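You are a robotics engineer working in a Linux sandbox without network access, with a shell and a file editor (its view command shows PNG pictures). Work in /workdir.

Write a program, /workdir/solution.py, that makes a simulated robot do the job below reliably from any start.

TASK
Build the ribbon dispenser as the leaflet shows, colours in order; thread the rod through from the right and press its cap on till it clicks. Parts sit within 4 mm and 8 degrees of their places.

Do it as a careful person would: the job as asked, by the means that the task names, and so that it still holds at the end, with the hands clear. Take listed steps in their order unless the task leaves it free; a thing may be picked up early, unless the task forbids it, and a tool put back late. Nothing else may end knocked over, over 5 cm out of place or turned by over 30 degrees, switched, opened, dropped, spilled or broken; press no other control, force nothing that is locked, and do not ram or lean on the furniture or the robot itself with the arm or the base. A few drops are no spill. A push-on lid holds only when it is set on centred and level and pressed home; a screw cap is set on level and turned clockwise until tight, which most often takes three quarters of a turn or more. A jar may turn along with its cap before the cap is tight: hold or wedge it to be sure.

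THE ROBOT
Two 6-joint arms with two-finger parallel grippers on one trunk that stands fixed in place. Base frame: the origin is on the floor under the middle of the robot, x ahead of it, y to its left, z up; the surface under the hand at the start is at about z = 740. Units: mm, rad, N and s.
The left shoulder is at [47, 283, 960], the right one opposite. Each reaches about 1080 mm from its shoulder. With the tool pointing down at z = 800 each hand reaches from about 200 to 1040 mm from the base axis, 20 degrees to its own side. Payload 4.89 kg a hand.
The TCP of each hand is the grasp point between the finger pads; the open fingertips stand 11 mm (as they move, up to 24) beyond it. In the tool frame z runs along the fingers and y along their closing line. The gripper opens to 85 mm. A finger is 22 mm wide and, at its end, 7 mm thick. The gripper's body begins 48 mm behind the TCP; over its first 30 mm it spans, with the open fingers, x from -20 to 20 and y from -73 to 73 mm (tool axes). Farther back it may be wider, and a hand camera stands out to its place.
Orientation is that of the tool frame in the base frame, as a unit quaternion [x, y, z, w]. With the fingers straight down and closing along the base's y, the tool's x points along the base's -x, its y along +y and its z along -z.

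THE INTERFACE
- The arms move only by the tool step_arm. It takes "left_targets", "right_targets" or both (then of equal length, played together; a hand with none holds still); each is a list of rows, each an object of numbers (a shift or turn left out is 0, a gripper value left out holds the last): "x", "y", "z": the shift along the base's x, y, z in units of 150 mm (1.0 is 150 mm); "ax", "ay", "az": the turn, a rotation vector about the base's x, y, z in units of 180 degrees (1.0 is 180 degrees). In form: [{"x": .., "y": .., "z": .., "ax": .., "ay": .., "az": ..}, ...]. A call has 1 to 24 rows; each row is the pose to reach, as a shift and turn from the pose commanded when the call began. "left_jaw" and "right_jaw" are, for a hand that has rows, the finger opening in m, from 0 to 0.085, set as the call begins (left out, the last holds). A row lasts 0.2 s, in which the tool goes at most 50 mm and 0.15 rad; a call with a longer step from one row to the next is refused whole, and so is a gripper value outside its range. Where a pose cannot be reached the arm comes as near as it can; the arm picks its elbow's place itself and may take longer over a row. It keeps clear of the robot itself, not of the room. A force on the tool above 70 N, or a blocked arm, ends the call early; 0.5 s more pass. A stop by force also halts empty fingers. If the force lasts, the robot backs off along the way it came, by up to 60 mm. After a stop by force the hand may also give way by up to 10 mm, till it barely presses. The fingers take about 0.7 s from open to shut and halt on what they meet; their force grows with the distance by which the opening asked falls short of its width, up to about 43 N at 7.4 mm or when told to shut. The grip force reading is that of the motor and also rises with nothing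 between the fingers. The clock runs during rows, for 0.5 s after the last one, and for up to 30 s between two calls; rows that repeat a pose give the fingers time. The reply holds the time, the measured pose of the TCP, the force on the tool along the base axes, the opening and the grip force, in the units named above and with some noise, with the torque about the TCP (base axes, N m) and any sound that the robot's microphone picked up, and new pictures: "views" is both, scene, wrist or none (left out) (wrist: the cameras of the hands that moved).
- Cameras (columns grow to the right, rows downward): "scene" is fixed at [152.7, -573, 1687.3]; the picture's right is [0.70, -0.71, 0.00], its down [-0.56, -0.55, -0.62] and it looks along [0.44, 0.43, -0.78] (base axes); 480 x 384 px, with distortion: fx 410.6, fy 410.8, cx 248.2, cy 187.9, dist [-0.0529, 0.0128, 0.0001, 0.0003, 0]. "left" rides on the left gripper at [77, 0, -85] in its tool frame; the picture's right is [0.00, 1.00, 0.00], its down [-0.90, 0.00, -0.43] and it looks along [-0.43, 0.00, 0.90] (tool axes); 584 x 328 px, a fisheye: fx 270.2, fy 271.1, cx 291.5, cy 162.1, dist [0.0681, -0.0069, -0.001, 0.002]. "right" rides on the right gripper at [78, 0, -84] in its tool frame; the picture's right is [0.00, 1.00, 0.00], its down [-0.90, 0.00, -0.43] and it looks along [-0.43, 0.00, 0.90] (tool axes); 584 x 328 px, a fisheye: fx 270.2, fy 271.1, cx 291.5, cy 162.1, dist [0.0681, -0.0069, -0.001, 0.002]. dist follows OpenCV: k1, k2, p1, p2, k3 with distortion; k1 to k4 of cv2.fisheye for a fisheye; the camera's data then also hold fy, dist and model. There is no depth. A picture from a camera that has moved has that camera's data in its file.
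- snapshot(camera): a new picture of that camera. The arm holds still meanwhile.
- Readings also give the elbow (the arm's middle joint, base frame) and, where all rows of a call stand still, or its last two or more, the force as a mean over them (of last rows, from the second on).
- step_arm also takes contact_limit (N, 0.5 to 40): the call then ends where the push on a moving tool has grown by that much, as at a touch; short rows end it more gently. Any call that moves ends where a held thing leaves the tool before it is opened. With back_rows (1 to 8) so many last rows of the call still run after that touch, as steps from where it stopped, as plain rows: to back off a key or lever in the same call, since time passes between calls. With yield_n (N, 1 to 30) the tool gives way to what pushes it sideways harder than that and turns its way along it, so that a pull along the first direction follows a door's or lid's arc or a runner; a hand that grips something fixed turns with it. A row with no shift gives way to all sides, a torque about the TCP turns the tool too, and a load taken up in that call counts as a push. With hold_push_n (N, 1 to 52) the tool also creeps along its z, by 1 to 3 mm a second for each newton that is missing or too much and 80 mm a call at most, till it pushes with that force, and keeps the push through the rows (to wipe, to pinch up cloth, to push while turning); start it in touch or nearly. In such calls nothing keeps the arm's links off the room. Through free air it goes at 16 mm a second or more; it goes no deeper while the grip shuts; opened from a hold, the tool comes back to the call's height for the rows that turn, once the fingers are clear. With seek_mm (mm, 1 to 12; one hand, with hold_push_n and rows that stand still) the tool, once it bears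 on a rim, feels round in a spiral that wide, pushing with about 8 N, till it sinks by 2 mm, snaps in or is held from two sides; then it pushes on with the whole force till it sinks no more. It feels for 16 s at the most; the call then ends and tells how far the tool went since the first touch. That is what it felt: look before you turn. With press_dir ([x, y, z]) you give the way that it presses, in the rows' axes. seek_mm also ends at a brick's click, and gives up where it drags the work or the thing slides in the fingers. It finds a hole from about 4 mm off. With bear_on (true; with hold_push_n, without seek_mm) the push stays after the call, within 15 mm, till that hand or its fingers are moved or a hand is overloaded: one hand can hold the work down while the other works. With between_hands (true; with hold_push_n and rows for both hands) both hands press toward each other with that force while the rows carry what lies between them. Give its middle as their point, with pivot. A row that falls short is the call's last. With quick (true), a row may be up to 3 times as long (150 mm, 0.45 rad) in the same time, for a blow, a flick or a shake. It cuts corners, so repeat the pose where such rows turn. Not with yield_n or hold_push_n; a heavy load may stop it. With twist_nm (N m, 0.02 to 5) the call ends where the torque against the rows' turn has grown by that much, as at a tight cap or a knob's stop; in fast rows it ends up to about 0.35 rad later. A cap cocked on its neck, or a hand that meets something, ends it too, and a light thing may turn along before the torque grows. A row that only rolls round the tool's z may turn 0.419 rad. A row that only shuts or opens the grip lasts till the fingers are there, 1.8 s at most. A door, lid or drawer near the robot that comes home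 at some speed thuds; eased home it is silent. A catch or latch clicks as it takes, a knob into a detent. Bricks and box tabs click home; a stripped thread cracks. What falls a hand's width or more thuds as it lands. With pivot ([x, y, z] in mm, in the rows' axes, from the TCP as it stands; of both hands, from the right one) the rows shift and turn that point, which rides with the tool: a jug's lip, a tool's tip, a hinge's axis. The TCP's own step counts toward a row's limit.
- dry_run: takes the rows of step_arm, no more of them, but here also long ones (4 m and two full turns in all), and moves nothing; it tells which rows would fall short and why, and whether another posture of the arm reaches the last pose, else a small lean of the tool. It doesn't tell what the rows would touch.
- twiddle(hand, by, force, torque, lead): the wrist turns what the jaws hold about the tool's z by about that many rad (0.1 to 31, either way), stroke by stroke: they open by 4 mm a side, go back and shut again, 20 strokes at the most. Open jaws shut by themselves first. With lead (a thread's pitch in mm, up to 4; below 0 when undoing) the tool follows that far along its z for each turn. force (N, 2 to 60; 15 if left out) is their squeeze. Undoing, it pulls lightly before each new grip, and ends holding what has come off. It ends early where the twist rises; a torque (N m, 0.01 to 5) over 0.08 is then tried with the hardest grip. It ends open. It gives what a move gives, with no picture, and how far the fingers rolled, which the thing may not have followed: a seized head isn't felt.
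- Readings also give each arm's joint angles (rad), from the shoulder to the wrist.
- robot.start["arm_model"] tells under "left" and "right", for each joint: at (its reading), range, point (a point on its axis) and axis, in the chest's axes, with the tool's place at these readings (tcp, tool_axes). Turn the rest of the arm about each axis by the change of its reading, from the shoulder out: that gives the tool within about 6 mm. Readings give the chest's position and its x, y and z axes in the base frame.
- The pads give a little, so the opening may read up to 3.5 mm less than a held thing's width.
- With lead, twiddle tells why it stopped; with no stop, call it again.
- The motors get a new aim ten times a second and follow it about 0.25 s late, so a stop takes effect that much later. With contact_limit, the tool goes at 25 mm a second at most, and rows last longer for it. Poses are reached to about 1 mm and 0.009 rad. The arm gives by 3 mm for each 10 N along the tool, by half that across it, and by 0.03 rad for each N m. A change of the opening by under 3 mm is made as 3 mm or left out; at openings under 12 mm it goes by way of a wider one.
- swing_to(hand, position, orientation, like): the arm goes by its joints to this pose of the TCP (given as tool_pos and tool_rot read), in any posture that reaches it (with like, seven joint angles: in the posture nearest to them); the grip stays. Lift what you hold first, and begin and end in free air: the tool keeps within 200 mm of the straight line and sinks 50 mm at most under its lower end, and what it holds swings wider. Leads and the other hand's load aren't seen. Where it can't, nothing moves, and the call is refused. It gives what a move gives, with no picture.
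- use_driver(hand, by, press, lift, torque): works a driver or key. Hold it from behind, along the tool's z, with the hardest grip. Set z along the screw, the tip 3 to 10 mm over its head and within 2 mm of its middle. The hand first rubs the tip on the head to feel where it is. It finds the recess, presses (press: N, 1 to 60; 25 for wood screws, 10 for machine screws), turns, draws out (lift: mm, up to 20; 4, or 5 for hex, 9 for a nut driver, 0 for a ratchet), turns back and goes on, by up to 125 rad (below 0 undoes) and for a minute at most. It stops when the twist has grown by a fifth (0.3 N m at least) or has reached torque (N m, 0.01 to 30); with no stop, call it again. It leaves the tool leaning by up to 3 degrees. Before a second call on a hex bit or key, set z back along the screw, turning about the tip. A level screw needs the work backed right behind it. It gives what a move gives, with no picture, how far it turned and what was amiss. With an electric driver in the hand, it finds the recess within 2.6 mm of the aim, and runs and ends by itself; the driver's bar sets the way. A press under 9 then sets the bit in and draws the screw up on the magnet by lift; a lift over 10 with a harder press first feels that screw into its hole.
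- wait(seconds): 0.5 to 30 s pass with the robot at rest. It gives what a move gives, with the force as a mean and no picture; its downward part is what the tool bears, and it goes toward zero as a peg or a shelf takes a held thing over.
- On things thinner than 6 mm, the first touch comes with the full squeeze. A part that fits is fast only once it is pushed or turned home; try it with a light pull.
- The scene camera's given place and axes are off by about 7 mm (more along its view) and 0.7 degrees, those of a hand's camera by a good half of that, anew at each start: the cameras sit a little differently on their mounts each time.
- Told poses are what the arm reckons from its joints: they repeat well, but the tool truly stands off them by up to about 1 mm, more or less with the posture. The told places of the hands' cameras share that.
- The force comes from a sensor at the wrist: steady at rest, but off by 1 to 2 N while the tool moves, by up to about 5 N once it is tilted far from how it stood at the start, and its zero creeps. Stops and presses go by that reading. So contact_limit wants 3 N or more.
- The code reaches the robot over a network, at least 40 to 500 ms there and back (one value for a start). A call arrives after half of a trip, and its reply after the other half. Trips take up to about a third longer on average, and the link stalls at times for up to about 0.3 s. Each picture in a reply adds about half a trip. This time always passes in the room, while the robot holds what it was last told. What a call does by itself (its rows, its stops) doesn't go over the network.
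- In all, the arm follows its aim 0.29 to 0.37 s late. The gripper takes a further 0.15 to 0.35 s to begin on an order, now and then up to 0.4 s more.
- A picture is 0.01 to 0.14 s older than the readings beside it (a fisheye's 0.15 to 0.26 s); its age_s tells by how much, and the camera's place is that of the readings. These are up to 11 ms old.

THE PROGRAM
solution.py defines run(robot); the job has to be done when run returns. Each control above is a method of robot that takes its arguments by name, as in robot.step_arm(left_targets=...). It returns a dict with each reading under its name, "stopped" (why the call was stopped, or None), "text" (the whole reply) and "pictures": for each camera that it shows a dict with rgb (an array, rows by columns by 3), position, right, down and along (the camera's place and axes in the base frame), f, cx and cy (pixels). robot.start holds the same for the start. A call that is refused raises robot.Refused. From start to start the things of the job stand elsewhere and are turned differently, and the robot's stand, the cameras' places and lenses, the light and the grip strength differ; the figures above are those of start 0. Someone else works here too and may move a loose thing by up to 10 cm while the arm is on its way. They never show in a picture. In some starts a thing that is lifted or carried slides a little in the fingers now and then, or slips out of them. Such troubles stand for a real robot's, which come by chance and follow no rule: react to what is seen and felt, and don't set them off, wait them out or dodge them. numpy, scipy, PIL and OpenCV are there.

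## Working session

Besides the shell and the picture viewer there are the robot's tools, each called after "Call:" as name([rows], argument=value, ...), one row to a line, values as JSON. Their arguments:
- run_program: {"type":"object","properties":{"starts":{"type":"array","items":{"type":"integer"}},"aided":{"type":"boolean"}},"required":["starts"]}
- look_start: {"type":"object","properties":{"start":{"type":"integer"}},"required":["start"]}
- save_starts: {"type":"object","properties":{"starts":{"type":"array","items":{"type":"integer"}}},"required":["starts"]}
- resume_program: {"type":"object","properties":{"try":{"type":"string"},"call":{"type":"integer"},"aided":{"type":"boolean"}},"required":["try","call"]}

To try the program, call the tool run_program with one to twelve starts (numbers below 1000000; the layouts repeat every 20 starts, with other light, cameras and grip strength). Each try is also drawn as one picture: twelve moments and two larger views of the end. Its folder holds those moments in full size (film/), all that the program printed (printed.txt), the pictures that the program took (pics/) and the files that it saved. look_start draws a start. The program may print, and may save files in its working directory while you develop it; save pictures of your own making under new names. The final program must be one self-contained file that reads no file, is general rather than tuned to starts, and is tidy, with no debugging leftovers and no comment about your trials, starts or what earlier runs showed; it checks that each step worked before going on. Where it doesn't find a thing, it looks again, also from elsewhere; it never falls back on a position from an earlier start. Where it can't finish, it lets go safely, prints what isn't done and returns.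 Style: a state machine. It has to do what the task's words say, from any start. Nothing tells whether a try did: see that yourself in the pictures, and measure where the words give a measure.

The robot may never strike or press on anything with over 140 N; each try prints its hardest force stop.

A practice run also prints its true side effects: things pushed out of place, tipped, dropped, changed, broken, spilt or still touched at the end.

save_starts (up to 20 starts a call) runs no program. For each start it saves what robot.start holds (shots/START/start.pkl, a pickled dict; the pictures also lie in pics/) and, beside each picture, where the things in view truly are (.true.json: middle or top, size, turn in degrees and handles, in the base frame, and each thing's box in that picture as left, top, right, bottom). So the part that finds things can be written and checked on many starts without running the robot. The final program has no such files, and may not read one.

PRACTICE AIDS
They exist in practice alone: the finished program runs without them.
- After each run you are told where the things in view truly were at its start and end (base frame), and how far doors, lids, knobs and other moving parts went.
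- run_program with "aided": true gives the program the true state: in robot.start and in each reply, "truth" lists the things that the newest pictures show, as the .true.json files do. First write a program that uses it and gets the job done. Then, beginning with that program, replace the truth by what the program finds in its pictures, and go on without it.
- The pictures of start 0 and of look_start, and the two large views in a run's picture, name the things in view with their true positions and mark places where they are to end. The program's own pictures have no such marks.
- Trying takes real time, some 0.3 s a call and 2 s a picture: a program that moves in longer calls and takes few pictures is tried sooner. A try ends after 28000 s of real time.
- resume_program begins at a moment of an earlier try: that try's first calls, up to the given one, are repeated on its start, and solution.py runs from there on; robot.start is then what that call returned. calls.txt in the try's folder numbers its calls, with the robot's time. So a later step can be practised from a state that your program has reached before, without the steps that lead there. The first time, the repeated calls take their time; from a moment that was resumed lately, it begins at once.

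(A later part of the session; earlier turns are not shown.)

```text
                                                                                                                                                                                                                                                                                                                                                                                                                                                                                                                                                                                                                                                                                                                                                                                                                                                                                                                                                                                                                                                                                                                                                                                                                                                                                                                                                                                                                                                                                                                                                                                                                                                                                                                                                                                                                                                                                                                                                                                                                                                                                                                                                                                                                                                                                                                                                                                                                           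                                                                                                                       .

start 13: the program ran to its end; ended at 1012 s after 350 calls; force stops 0; side effects: dispenser roll orange on the floor; picture: runs/019_start13/film.png
truly, at the start (base frame, mm): dispenser base middle [564.0, -153.0, 758.0], turned 50.0 degrees; end plate middle [620.0, 237.0, 776.0], turned -84.0 degrees; end plate middle [626.0, 177.0, 776.0], turned -84.0 degrees; plywood divider middle [700.0, 245.0, 773.0], turned -84.0 degrees; plywood divider middle [705.0, 192.0, 773.0], turned -84.0 degrees; plywood divider middle [711.0, 138.0, 773.0], turned -84.0 degrees; plywood divider middle [716.0, 84.0, 773.0], turned -84.0 degrees; taped ribbon roll middle [646.0, -541.0, 762.0], turned 87.0 degrees; taped ribbon roll middle [526.0, -389.0, 766.0], turned -2.0 degrees; taped ribbon roll middle [713.0, -377.0, 763.0], turned -16.0 degrees; taped ribbon roll middle [562.0, -460.0, 766.0], turned -88.0 degrees; taped ribbon roll middle [759.0, -266.0, 752.0], turned 167.0 degrees; headed rod middle [473.0, -421.0, 768.0], turned -90.0 degrees; ribbon guide middle [712.0, 303.0, 753.0], turned -167.0 degrees; rod cap middle [634.0, 97.0, 764.0], turned -84.0 degrees; divider board middle [623.0, 156.0, 747.0], turned -84.0 degrees
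truly, at the end (base frame, mm): dispenser base middle [639.0, -91.0, 758.0], turned -90.0 degrees; end plate middle [647.0, -9.0, 784.0], turned -90.0 degrees; end plate middle [647.0, -173.0, 784.0], turned -90.0 degrees; plywood divider middle [648.0, -139.0, 781.0], turned -90.0 degrees; plywood divider middle [648.0, -107.0, 781.0], turned -90.0 degrees; plywood divider middle [647.0, -75.0, 781.0], turned -90.0 degrees; plywood divider middle [647.0, -43.0, 781.0], turned -90.0 degrees; taped ribbon roll middle [648.0, -27.0, 790.0], turned 180.0 degrees; taped ribbon roll middle [647.0, -59.0, 790.0], turned -1.0 degrees; taped ribbon roll middle [276.0, -124.0, 12.0], turned 128.0 degrees; taped ribbon roll middle [562.0, -460.0, 766.0], turned -88.0 degrees; taped ribbon roll middle [759.0, -266.0, 752.0], turned 167.0 degrees; headed rod middle [473.0, -421.0, 768.0], turned -91.0 degrees; ribbon guide middle [712.0, 303.0, 753.0], turned -167.0 degrees; rod cap middle [634.0, 97.0, 764.0], turned -84.0 degrees; ribbon board middle [575.0, -415.0, 755.0], turned -88.0 degrees
ide
END calls 350 real 984 cpu 179 clock 1011.6
                                                                                                                                                                                                                                                                                                                                                                                                                                                                                                                                                                                                                                                                                                                                                                                                                                                                                                                                                                                                                                                                                                                                                                                                                                                                                              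                                                                                                                                                                                                                                                                                                                                                                                                                                                                                                                                                                                                                                                                                                                                                                                                                                                                                                                                                                                                                                                                                                                                                                                                                                                    .

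start 19: the program ran to its end; ended at 818 s after 305 calls; force stops 0; side effects: dispenser roll green on the floor; picture: runs/019_start19/film.png
truly, at the start (base frame, mm): dispenser base middle [704.0, 48.0, 758.0], turned -180.0 degrees; end plate middle [627.0, 374.0, 776.0], turned -94.0 degrees; end plate middle [622.0, 313.0, 776.0], turned -94.0 degrees; plywood divider middle [707.0, 368.0, 773.0], turned -94.0 degrees; plywood divider middle [703.0, 314.0, 773.0], turned -94.0 degrees; plywood divider middle [699.0, 260.0, 773.0], turned -94.0 degrees; plywood divider middle [694.0, 206.0, 773.0], turned -94.0 degrees; taped ribbon roll middle [604.0, -64.0, 752.0], turned 127.0 degrees; taped ribbon roll middle [594.0, -214.0, 766.0], turned -102.0 degrees; taped ribbon roll middle [561.0, -403.0, 752.0], turned -11.0 degrees; taped ribbon roll middle [575.0, -302.0, 766.0], turned -102.0 degrees; taped ribbon roll middle [771.0, -197.0, 760.0], turned 77.0 degrees; headed rod middle [500.0, -242.0, 768.0], turned -105.0 degrees; ribbon guide middle [527.0, 273.0, 767.0], turned -116.0 degrees; rod cap middle [617.0, 279.0, 764.0], turned -170.0 degrees; ribbon board middle [600.0, -262.0, 755.0], turned -102.0 degrees
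truly, at the end (base frame, mm): dispenser base middle [708.0, 56.0, 758.0], turned -90.0 degrees; end plate middle [716.0, 138.0, 784.0], turned -90.0 degrees; end plate middle [716.0, -26.0, 784.0], turned -90.0 degrees; plywood divider middle [715.0, 8.0, 781.0], turned -90.0 degrees; plywood divider middle [716.0, 40.0, 781.0], turned -90.0 degrees; plywood divider middle [715.0, 72.0, 781.0], turned -90.0 degrees; plywood divider middle [715.0, 104.0, 781.0], turned -90.0 degrees; taped ribbon roll middle [715.0, 121.0, 790.0], turned 0.0 degrees; taped ribbon roll middle [304.0, 210.0, 12.0], turned 101.0 degrees; taped ribbon roll middle [561.0, -403.0, 752.0], turned -11.0 degrees; taped ribbon roll middle [575.0, -302.0, 766.0], turned -102.0 degrees; taped ribbon roll middle [771.0, -197.0, 760.0], turned 77.0 degrees; headed rod middle [500.0, -242.0, 768.0], turned -105.0 degrees; ribbon guide middle [527.0, 273.0, 767.0], turned -115.0 degrees; rod cap middle [617.0, 280.0, 764.0], turned -170.0 degrees; satin petal box middle [510.0, -655.0, 755.0], turned -91.0 degrees
uide
END calls 305 real 794 cpu 120 clock 817.7
                                                                                                                                                                                                                                                                                                                                                                                                                                                                                                                                                                                                                                                                                                                                                                                                                                                                                                                                                                                                                                                                                                                                                                                                                                                                                                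                                                                                                                                                                                                                                                                                                                                                                                                                                                                                                                                                                                                                                                                                                                                                                                                                                                                                                                                                                                                                                                                                                                                                                                                                                                  .

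start 20: the program ran to its end; ended at 379 s after 137 calls; force stops 0; side effects: none; picture: runs/019_start20/film.png
truly, at the start (base frame, mm): dispenser base middle [592.0, -64.0, 758.0], turned -110.0 degrees; end plate middle [632.0, 324.0, 776.0], turned -95.0 degrees; end plate middle [627.0, 263.0, 776.0], turned -95.0 degrees; plywood divider middle [712.0, 317.0, 773.0], turned -95.0 degrees; plywood divider middle [707.0, 264.0, 773.0], turned -95.0 degrees; plywood divider middle [703.0, 210.0, 773.0], turned -95.0 degrees; plywood divider middle [699.0, 156.0, 773.0], turned -95.0 degrees; taped ribbon roll middle [703.0, -273.0, 763.0], turned 11.0 degrees; taped ribbon roll middle [546.0, -296.0, 766.0], turned -168.0 degrees; taped ribbon roll middle [438.0, -217.0, 759.0], turned 5.0 degrees; taped ribbon roll middle [556.0, -377.0, 766.0], turned 170.0 degrees; taped ribbon roll middle [662.0, -538.0, 752.0], turned -49.0 degrees; headed rod middle [463.0, -363.0, 768.0], turned -92.0 degrees; ribbon guide middle [509.0, 196.0, 767.0], turned 86.0 degrees; rod cap middle [642.0, 215.0, 764.0], turned 139.0 degrees; divider board middle [621.0, 243.0, 747.0], turned -95.0 degrees
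truly, at the end (base frame, mm): dispenser base middle [592.0, -64.0, 758.0], turned -110.0 degrees; end plate middle [632.0, 324.0, 776.0], turned -95.0 degrees; end plate middle [627.0, 263.0, 776.0], turned -95.0 degrees; plywood divider middle [712.0, 317.0, 773.0], turned -95.0 degrees; plywood divider middle [707.0, 264.0, 773.0], turned -95.0 degrees; plywood divider middle [703.0, 210.0, 773.0], turned -95.0 degrees; plywood divider middle [699.0, 156.0, 773.0], turned -95.0 degrees; taped ribbon roll middle [703.0, -273.0, 763.0], turned 11.0 degrees; taped ribbon roll middle [546.0, -296.0, 766.0], turned -168.0 degrees; taped ribbon roll middle [438.0, -217.0, 759.0], turned 5.0 degrees; taped ribbon roll middle [556.0, -377.0, 766.0], turned 170.0 degrees; taped ribbon roll middle [662.0, -538.0, 752.0], turned -49.0 degrees; headed rod middle [463.0, -363.0, 768.0], turned -92.0 degrees; ribbon guide middle [509.0, 196.0, 767.0], turned 86.0 degrees; rod cap middle [642.0, 215.0, 764.0], turned 139.0 degrees; ribbon board middle [565.0, -358.0, 755.0], turned -88.0 degrees
guide
END calls 137 real 418 cpu 92 clock 378.6
                                                                                                                                                                                                                                                                                                                                                                                                                                                                                                                                                                                                                                                                                                                                                                                                                                                                                                                                                                                                                                                                                                                                                                                                                                                                                              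                                                                                                                                                                                                                                                                                                                                                                                                                                                                                                                                                                                                                                                                                                                                                                                                                                                                                                                                                                                                                                                                                                                                                                                                                                                    .

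start 22: the program ran to its end; ended at 1326 s after 530 calls; force stops 0; side effects: none; picture: runs/019_start22/film.png
truly, at the start (base frame, mm): dispenser base middle [797.0, 42.0, 758.0], turned -39.0 degrees; end plate middle [734.0, 401.0, 776.0], turned -81.0 degrees; end plate middle [743.0, 340.0, 776.0], turned -81.0 degrees; plywood divider middle [813.0, 413.0, 773.0], turned -81.0 degrees; plywood divider middle [821.0, 359.0, 773.0], turned -81.0 degrees; plywood divider middle [829.0, 306.0, 773.0], turned -81.0 degrees; plywood divider middle [838.0, 253.0, 773.0], turned -81.0 degrees; taped ribbon roll middle [829.0, -386.0, 762.0], turned 143.0 degrees; taped ribbon roll middle [736.0, -216.0, 766.0], turned -89.0 degrees; taped ribbon roll middle [915.0, -358.0, 752.0], turned 11.0 degrees; taped ribbon roll middle [738.0, -306.0, 766.0], turned -89.0 degrees; taped ribbon roll middle [610.0, 77.0, 752.0], turned 127.0 degrees; headed rod middle [650.0, -264.0, 768.0], turned -92.0 degrees; ribbon guide middle [551.0, 270.0, 753.0], turned 83.0 degrees; rod cap middle [762.0, 301.0, 764.0], turned 90.0 degrees; ribbon board middle [752.0, -260.0, 755.0], turned -89.0 degrees
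truly, at the end (base frame, mm): dispenser base middle [746.0, 50.0, 758.0], turned -90.0 degrees; end plate middle [754.0, 133.0, 784.0], turned -90.0 degrees; end plate middle [754.0, -32.0, 784.0], turned -90.0 degrees; plywood divider middle [754.0, 3.0, 781.0], turned -90.0 degrees; plywood divider middle [754.0, 34.0, 781.0], turned -90.0 degrees; taped ribbon roll middle [754.0, 115.0, 790.0], turned -180.0 degrees; taped ribbon roll middle [755.0, 83.0, 790.0], turned 0.0 degrees; taped ribbon roll middle [754.0, 51.0, 790.0], turned 180.0 degrees; taped ribbon roll middle [754.0, 19.0, 790.0], turned 0.0 degrees; taped ribbon roll middle [754.0, -12.0, 790.0], turned 180.0 degrees; headed rod middle [754.0, 47.0, 789.0], turned 0.0 degrees; ribbon guide middle [704.0, 51.0, 775.0], turned 90.0 degrees; rod cap middle [754.0, 147.0, 789.0], turned -180.0 degrees; satin petal box middle [610.0, -655.0, 755.0], turned -91.0 degrees; hair clip box middle [710.0, -655.0, 756.0], turned -90.0 degrees; divider board middle [741.0, 320.0, 747.0], turned -81.0 degrees
t.
END calls 530 real 1198 cpu 132 clock 1325.7
                                                                                                                                                                                                                                                                                                                                                                                                                                                                                                                                                                                                                                                                                                                                                                                                                                                                                                                                                                                                                                                                                                                                                                                                                                                                                                                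                                                                                                                                                                                                                                                                                                                                                                                                                                                                                                                                                                                                                                                                                                                                                                                                                                                                                                                                                                                                                                                                                                                                                                                                                                  .

start 23: the program ran to its end; ended at 1244 s after 505 calls; force stops 0; side effects: none; picture: runs/019_start23/film.png
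truly, at the start (base frame, mm): dispenser base middle [754.0, -77.0, 758.0], turned 70.0 degrees; end plate middle [774.0, 282.0, 776.0], turned -82.0 degrees; end plate middle [782.0, 221.0, 776.0], turned -82.0 degrees; plywood divider middle [854.0, 292.0, 773.0], turned -82.0 degrees; plywood divider middle [861.0, 239.0, 773.0], turned -82.0 degrees; plywood divider middle [868.0, 185.0, 773.0], turned -82.0 degrees; plywood divider middle [875.0, 132.0, 773.0], turned -82.0 degrees; taped ribbon roll middle [683.0, -500.0, 763.0], turned 89.0 degrees; taped ribbon roll middle [758.0, -326.0, 766.0], turned -3.0 degrees; taped ribbon roll middle [820.0, -415.0, 766.0], turned 160.0 degrees; taped ribbon roll middle [684.0, -420.0, 766.0], turned -89.0 degrees; taped ribbon roll middle [913.0, -229.0, 752.0], turned 142.0 degrees; headed rod middle [596.0, -379.0, 768.0], turned -89.0 degrees; ribbon guide middle [648.0, 279.0, 767.0], turned -50.0 degrees; rod cap middle [757.0, 152.0, 764.0], turned 17.0 degrees; ribbon board middle [698.0, -375.0, 755.0], turned -89.0 degrees
truly, at the end (base frame, mm): dispenser base middle [639.0, -87.0, 758.0], turned -90.0 degrees; end plate middle [647.0, -5.0, 784.0], turned -90.0 degrees; end plate middle [647.0, -169.0, 784.0], turned -90.0 degrees; plywood divider middle [648.0, -134.0, 781.0], turned 90.0 degrees; plywood divider middle [647.0, -103.0, 781.0], turned -90.0 degrees; taped ribbon roll middle [648.0, -22.0, 790.0], turned 180.0 degrees; taped ribbon roll middle [647.0, -54.0, 790.0], turned 0.0 degrees; taped ribbon roll middle [647.0, -85.0, 790.0], turned -180.0 degrees; taped ribbon roll middle [647.0, -118.0, 790.0], turned 0.0 degrees; taped ribbon roll middle [647.0, -149.0, 790.0], turned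 0.0 degrees; headed rod middle [647.0, -90.0, 789.0], turned -87.0 degrees; ribbon guide middle [597.0, -86.0, 775.0], turned -90.0 degrees; rod cap middle [647.0, 10.0, 789.0], turned 180.0 degrees; ribbon board middle [698.0, -375.0, 755.0], turned -89.0 degrees; satin petal box middle [610.0, -755.0, 755.0], turned -91.0 degrees; hair clip box middle [710.0, -755.0, 756.0], turned -90.0 degrees
t.
END calls 505 real 1234 cpu 151 clock 1243.5
                                                                                                                                                                                                                                                                                                                                                                                                                                                                                                                                                                                                                                                                                                                                                                                                                                                                                                                                                                                                                                                                                                                                                                                                                                                                                                                                                                                                                                                                                                                                                                                                                                                                                                                                                                                                                                                                                                                                                                                                                              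                                                                                                                                                                                                                                                                                                                                                                                                                                                                                                                    .
```

```bash
cd /workdir && wc -l src/*.py dbg.py
```

```text
   221 src/a_geometry.py
   143 src/b_shapes.py
   247 src/c_vision.py
   213 src/d_search.py
   193 src/e_hand.py
   128 src/f_bench.py
   208 src/g_parts.py
   359 src/h_workshop.py
   297 src/i_job.py
   106 dbg.py
  2115 total
```

```bash
cd /workdir && cat src/a_*.py src/b_*.py
```

```text
"""Builds the ribbon dispenser of the leaflet with two arms and their hand cameras.

Lengths are in mm, angles in degrees unless a name says otherwise, poses are 4 x 4 matrices.
"""
from contextlib import suppress
from copy import copy
from enum import Enum
from functools import lru_cache
from itertools import product
from typing import NamedTuple

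import cv2
import numpy as np
from scipy import fft
from scipy.ndimage import gaussian_filter1d
from scipy.spatial.transform import Rotation

# ====================================================================== geometry

X, Y, Z = np.eye(3)
EYE = np.eye(4)


def pose(position=(0, 0, 0), rotation=np.eye(3)):
    result = np.eye(4)
    result[:3, :3], result[:3, 3] = rotation, position
    return result


def shift(x=0.0, y=0.0, z=0.0):
    return pose((x, y, z))


def turn(axis, degrees):
    return twist(np.r_[0, 0, 0, np.asarray(axis) * np.radians(degrees)])


def twist(step):
    """The pose of a shift and a rotation vector (rad)."""
    return pose(step[:3], Rotation.from_rotvec(step[3:]).as_matrix())


def untwist(frame):
    return np.r_[frame[:3, 3], Rotation.from_matrix(frame[:3, :3]).as_rotvec()]


def flat(x, y, z, yaw):
    return shift(x, y, z) @ turn(Z, yaw)


def inverse(frame):
    return pose(-frame[:3, :3].T @ frame[:3, 3], frame[:3, :3].T)


def carry(frame, points):
    return np.asarray(points, float) @ frame[:3, :3].T + frame[:3, 3]


def unit(vectors):
    return vectors / (np.linalg.norm(vectors, axis=-1, keepdims=True) + 1e-12)


def angle_between(a, b):
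    return np.degrees(np.arccos(np.clip(unit(a) @ unit(b), -1, 1)))


def yaw_of(frame):
    return np.degrees(np.arctan2(frame[1, 0], frame[0, 0]))


def wrap(degrees):
    return (degrees + 180) % 360 - 180


def apart(a, b):
    """Distance and angle between two poses."""
    step = untwist(inverse(a) @ b)
    return np.linalg.norm(step[:3]), np.degrees(np.linalg.norm(step[3:]))


def swing(a, b):
    """The smallest rotation that takes direction a to direction b."""
    return turn(unit(np.cross(a, b)), angle_between(a, b))


def leaning(degrees, azimuths):
    """Rotations by one angle about several level axes."""
    return [turn(turn(Z, azimuth)[:3, 0], degrees) for azimuth in azimuths]


def ramp(values, low, high):
    return np.clip((values - low) / (high - low), 0, 1)


def rectangle(x0, x1, y0, y1):
    return np.array([[x0, y0], [x1, y0], [x1, y1], [x0, y1]], float)


def arc(radius, start=0.0, sweep=360.0, centre=(0, 0)):
    count = int(sweep / (9 if radius > 15 else 15))
    angles = np.radians(start + np.linspace(0, sweep, count + 1))
    points = np.c_[np.cos(angles), np.sin(angles)] * radius + centre
    return points[:-1] if sweep == 360 else points


class Solid:
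    """A convex solid between two outlines that lie at two heights of a frame."""

    def __init__(self, outline, low, high, frame=EYE, top=None):
        count = len(outline)
        lower = carry(frame, np.c_[outline, np.full(count, low)])
        upper = carry(frame, np.c_[outline if top is None else top, np.full(count, high)])
        self.corners = np.r_[lower, upper]
        self.middle = self.corners.mean(0)
        self.radius = np.linalg.norm(self.corners - self.middle, axis=1).max()
        sides = unit(np.cross(np.roll(lower, -1, 0) - lower, upper - lower))
        sides *= np.sign(((lower - self.middle) * sides).sum(1))[:, None]
        up = frame[:3, 2]
        self.normals = np.r_[sides, [-up, up]]
        self.offsets = (self.corners @ self.normals.T).max(0)
        self.edges = []
        for i in range(count):
            j = (i + 1) % count
            self.edges += [(lower[i], lower[j], sides[i], -up), (upper[i], upper[j], sides[i], up),
                           (lower[i], upper[i], sides[i], sides[i - 1])]
        self.skin = np.concatenate([np.linspace(a, b, 2 + int(np.linalg.norm(b - a) / 30)) for a, b, _, _ in self.edges])

    def distance(self, points):
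        """How far points lie outside, at least; negative inside."""
        heights = points @ self.normals.T - self.offsets
        aside, beyond = heights[:, :-2].max(1), heights[:, -2:].max(1)
        return np.where(np.minimum(aside, beyond) > 0, np.hypot(aside, beyond), np.maximum(aside, beyond))

    def hides(self, points, eye, margin):
        """Which points the solid, grown by a margin, hides from an eye."""
        height = points @ self.normals.T - self.offsets - margin
        rate = (eye - points) @ self.normals.T
        rate = np.where(abs(rate) < 1e-9, 1e-9, rate)
        crossing = -height / rate
        enter = np.where(rate < 0, crossing, 0).max(1)
        leave = np.where(rate > 0, crossing, 1).min(1)
        return np.maximum(enter, 0) < np.minimum(leave, 1)


def box(x0, x1, y0, y1, z0, z1):
    return Solid(rectangle(x0, x1, y0, y1), z0, z1)


def marking(outline, height, frame=EYE, facing=1):
    """The edges of a flat outline on a face: a slot, a hole or a label."""
    points, normal = carry(frame, np.c_[outline, np.full(len(outline), height)]), facing * frame[:3, 2]
    return [(a, b, normal, normal) for a, b in zip(points, np.roll(points, -1, 0))]


class Shape:
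    """Convex solids, with points strung along the edges that a picture can show."""

    def __init__(self, solids, markings=(), step=3.0, unseen=()):
        self.solids = list(solids) + list(unseen)
        rows = []
        edges = [(edge, False) for solid in solids for edge in solid.edges] + [(edge, True) for edge in markings]
        for (a, b, left, right), drawn in edges:
            count = max(1, int(round(np.linalg.norm(b - a) / step)))
            sharp = left @ right > 0.99 if drawn else left @ right < 0.6
            rows += [np.r_[a + (b - a) * (k + 0.5) / count, unit(b - a), left, right, sharp] for k in range(count)]
        rows = np.array(rows)
        self.points, self.tangents, self.left, self.right = np.split(rows[:, :12], 4, axis=1)
        self.sharp = rows[:, 12] > 0
        self.skin = np.concatenate([solid.corners for solid in self.solids] + [self.points[self.sharp]])
        self.middle = (self.skin.min(0) + self.skin.max(0)) / 2
        self.radius = np.linalg.norm(self.skin - self.middle, axis=1).max()

    def outline(self, eye):
        """Which edge points face an eye as a contour or as a crease."""
        sight = unit(eye - self.points)
        left, right = (sight * self.left).sum(1), (sight * self.right).sum(1)
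        contour = (left > 0) != (right > 0)
        crease = self.sharp & (np.minimum(left, right) > 0.15)
        return (contour | crease) & (abs((sight * self.tangents).sum(1)) < 0.97)

    def shown(self, eye):
        """The numbers of the edge points that an eye can see."""
        chosen = np.flatnonzero(self.outline(eye))
        return chosen[~self.hides(self.points[chosen], eye, -0.3)]

    def bottom(self, where):
        return carry(where, self.skin)[:, 2].min()

    def standing(self, rotation, point):
        """The pose, so turned, with the middle over a point and the bottom at its height."""
        middle = carry(rotation, self.middle)
        return shift(point[0] - middle[0], point[1] - middle[1], point[2] - self.bottom(rotation)) @ rotation

    def hides(self, points, eye, margin):
        hidden = np.zeros(len(points), bool)
        way = unit(eye - points)
        for solid in self.solids:
            near = np.linalg.norm(np.cross(solid.middle - points, way), axis=1) < solid.radius + 2 * abs(margin)
            near &= ~hidden
            if near.any():
                hidden[near] = solid.hides(points[near], eye, margin)
        return hidden

    def distance(self, points, limit=40.0):
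        """The least distance of points from the shape, up to a limit."""
        for solid in self.solids:
            near = np.linalg.norm(points - solid.middle, axis=1) < solid.radius + limit
            if near.any():
                limit = min(limit, solid.distance(points[near]).min())
        return limit


def room_between(shape_a, pose_a, shape_b, pose_b, limit=40.0):
    """About how far apart two shapes are, up to a limit; negative where they overlap."""
    b_in_a = inverse(pose_a) @ pose_b
    if np.linalg.norm(carry(b_in_a, shape_b.middle) - shape_a.middle) > shape_a.radius + shape_b.radius + limit:
        return limit
    limit = shape_a.distance(carry(b_in_a, shape_b.skin), limit)
    return shape_b.distance(carry(inverse(b_in_a), shape_a.skin), limit)


# ====================================================================== the things of the job

TABLE_Z = 740.0
BOARD_TOP, BOARD_HALF = 14.0, (115.0, 130.0)
BASE_TOP = 22.0
SLOT_DEPTH = 10.0
SLOT_Y = 8.0
HOLE_HEIGHT = 38.5
AXIS_HEIGHT = BASE_TOP - SLOT_DEPTH + HOLE_HEIGHT
END_X = 82.0
DIVIDER_XS = (-48.0, -16.0, 16.0, 48.0)
ROLL_XS = {"white": -64.0, "green": -32.0, "red": 0.0, "yellow": 32.0, "purple": 64.0}
PEG_X, PEG_Y = 88.0, -42.0
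ROD_SHAFT, ROD_HEAD = 186.0, 16.0
ALONG_X = pose(rotation=np.array([Y, Z, X]).T)

# Where the parts wait, in the frames of their boards.
END_PLATE_STANDS = ((-19.5, 5.0), (-80.5, 5.0))
DIVIDER_STANDS = ((80.7, 85.0), (26.9, 85.0), (-26.9, 85.0), (-80.7, 85.0))
ROD_STAND = (87.0, -102.0, 28.0)


def plate_shape(thickness, width, height, bore):
    """Origin in the middle of the foot, x across the faces, z up."""
    outline = np.r_[[[width / 2, 0]], arc(width / 2, 0, 180, (0, height - width / 2)), [[-width / 2, 0]]]
    hole = arc(bore / 2, centre=(0, HOLE_HEIGHT))
    holes = [edge for side in (-1, 1) for edge in marking(hole, side * thickness / 2, ALONG_X, side)]
    return Shape([Solid(outline, -thickness / 2, thickness / 2, ALONG_X)], holes, 2.5)


def base_shape():
    """Origin under the middle, x toward the rod's head, the pegs at -y."""
    mouths = [(x, 2.6, 20.8) for x in DIVIDER_XS] + [(x, 4.6, 25.8) for x in (-END_X, END_X)]
    lines = [edge for x, half_x, half_y in mouths
             for edge in marking(rectangle(x - half_x, x + half_x, SLOT_Y - half_y, SLOT_Y + half_y), BASE_TOP)]
    pegs = [Solid(arc(2.5, centre=(x, PEG_Y))[::2], BASE_TOP, BASE_TOP + 14) for x in (-PEG_X, PEG_X)]
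    wedges = [Solid(np.array([[11, 0], [23.5, 0], [23.5, 7]]) * [side, 1] + [SLOT_Y, BASE_TOP], x - 12, x + 12, ALONG_X)
              for x in ROLL_XS.values() for side in (-1, 1)]
    return Shape([box(-105, 105, -55, 55, 0, BASE_TOP)] + pegs, lines, unseen=wedges)


def roll_shape():
    """Origin in the middle, z along the bore."""
    rings = [edge for side in (-1, 1) for radius in (21.0, 5.5)
             for edge in marking(arc(radius), side * 12.5, facing=side)]
    return Shape([Solid(arc(28.0), -12.5, 12.5)], rings, 2.5)


def rod_shape():
    """Origin where the shaft leaves the head, x toward the head."""
    taper = Solid(arc(1.2), -ROD_SHAFT, 4 - ROD_SHAFT, ALONG_X, top=arc(3.3))
    shaft = Solid(arc(3.3), 4 - ROD_SHAFT, 0, ALONG_X)
    chamfer = Solid(arc(11.0), ROD_HEAD - 2, ROD_HEAD, ALONG_X, top=arc(9.0))
    return Shape([taper, shaft, Solid(arc(11.0), 0, ROD_HEAD - 2, ALONG_X), chamfer], step=6.0)


def cap_shape():
    """Origin in the middle, open toward -z."""
    hole = marking(arc(4.0), -10, facing=-1)
    return Shape([Solid(arc(10.6), -10, 8), Solid(arc(10.6), 8, 10, top=arc(8.6))], hole, 2.0)


def guide_shape():
    """Origin under the middle, x along the bar, z along the teeth."""
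    teeth = [box(x - 1.6, x + 1.6, -4, 4, 12, 26) for x in (-80, -48, -16, 16, 48, 80)]
    holes = [edge for x in (-PEG_X, PEG_X) for edge in marking(arc(3.0, centre=(x, 0))[::2], 12)]
    return Shape([box(-98, 98, -8, 8, 0, 12)] + teeth, holes, 2.5)


BOARD = Shape([Solid(rectangle(-1, 1, -1, 1) * BOARD_HALF, 0, BOARD_TOP)], step=4.0)
CRADLES = Shape([box(x - 5, x + 5, -113, -91, BOARD_TOP, 30) for x in (-56, 56)])
LEAFLET = Shape([Solid(np.array([[0, 0], [195, 0], [135, 268]]), -212, 212, ALONG_X)], step=12.0)
BASE = base_shape()
END_PLATE = plate_shape(8.0, 50.0, 63.5, 9.5)
DIVIDER = plate_shape(4.0, 40.0, 58.5, 12.0)
ROLL = roll_shape()
ROD = rod_shape()
CAP = cap_shape()
GUIDE = guide_shape()


class Thing:
    """A thing of the job: its shape, and its pose on the table or in the tool frame of the hand that holds it."""

    def __init__(self, name, shape, place):
        self.name, self.shape, self.place = name, shape, place
        self.parent = None  # the hand that holds it, or the thing that it rides on

    @property
    def pose(self):
        return self.place if self.parent is None else self.parent.pose @ self.place

    @property
    def middle(self):
        return carry(self.pose, self.shape.middle)

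    def put(self, where, parent=None):
        self.parent = parent
        self.place = where if parent is None else inverse(parent.pose) @ where

    def attach(self, parent):
        self.put(self.pose, parent)
        return self


# ====================================================================== the gripper

DOWN = turn(Y, 180)
CAMERA_IN_TOOL = pose((76.7, 0, -84.1), np.array([[0, 1, 0], [-0.903, 0, -0.43], [-0.43, 0, 0.903]]).T)


def finger_reach(gap):
    """How far the fingertips stand beyond the tool point at an opening."""
    return np.sqrt(57.5 ** 2 - (gap / 2 - 5.5) ** 2) - 33.7


def fingertip_shape(tip=9.5, inner=42.4, outer=50.3):
    """The contour that the open fingers' ends show to their own camera."""
    lines = []
    for side in (-1, 1):
        path = np.array([[9, outer, tip - 6], [9, outer, tip - 1], [9, outer - 1, tip], [9, inner + 1, tip],
                         [7, inner, tip], [-7, inner, tip]]) * [1, side, 1]
        lines += [(a, b, -Z, -Z) for a, b in zip(path[::2], path[1::2])]
    return Shape([], lines, 1.0)


FINGERTIPS = fingertip_shape()


@lru_cache(maxsize=None)
def gripper_shape(gap, with_camera=True):
    tip, half = finger_reach(gap), gap / 2
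    solids = [box(-20, 20, -42, 42, -100, -48), Solid(arc(38.0)[::2], -200, -97), box(-56, -37, -22, 22, -122, -79)]
    for side in (-1, 1):
        finger = np.array([[half, tip], [half + 7, tip], [half + 14, tip - 38], [half, tip - 38]])
        links = np.array([[half + 3, tip - 36], [half + 24, tip - 36], [half + 36, tip - 50], [40, -85], [6, -60]])
        links = cv2.convexHull(links.astype(np.float32))[:, 0]
        solids += [Solid(finger * [side, 1], -11, 11, ALONG_X), Solid(links * [side, 1], -19, 19, ALONG_X)]
    if with_camera:
        solids.append(Solid(rectangle(-15, 15, -16, 16), -28, 0, CAMERA_IN_TOOL))
    return Shape(solids, step=5.0)
```

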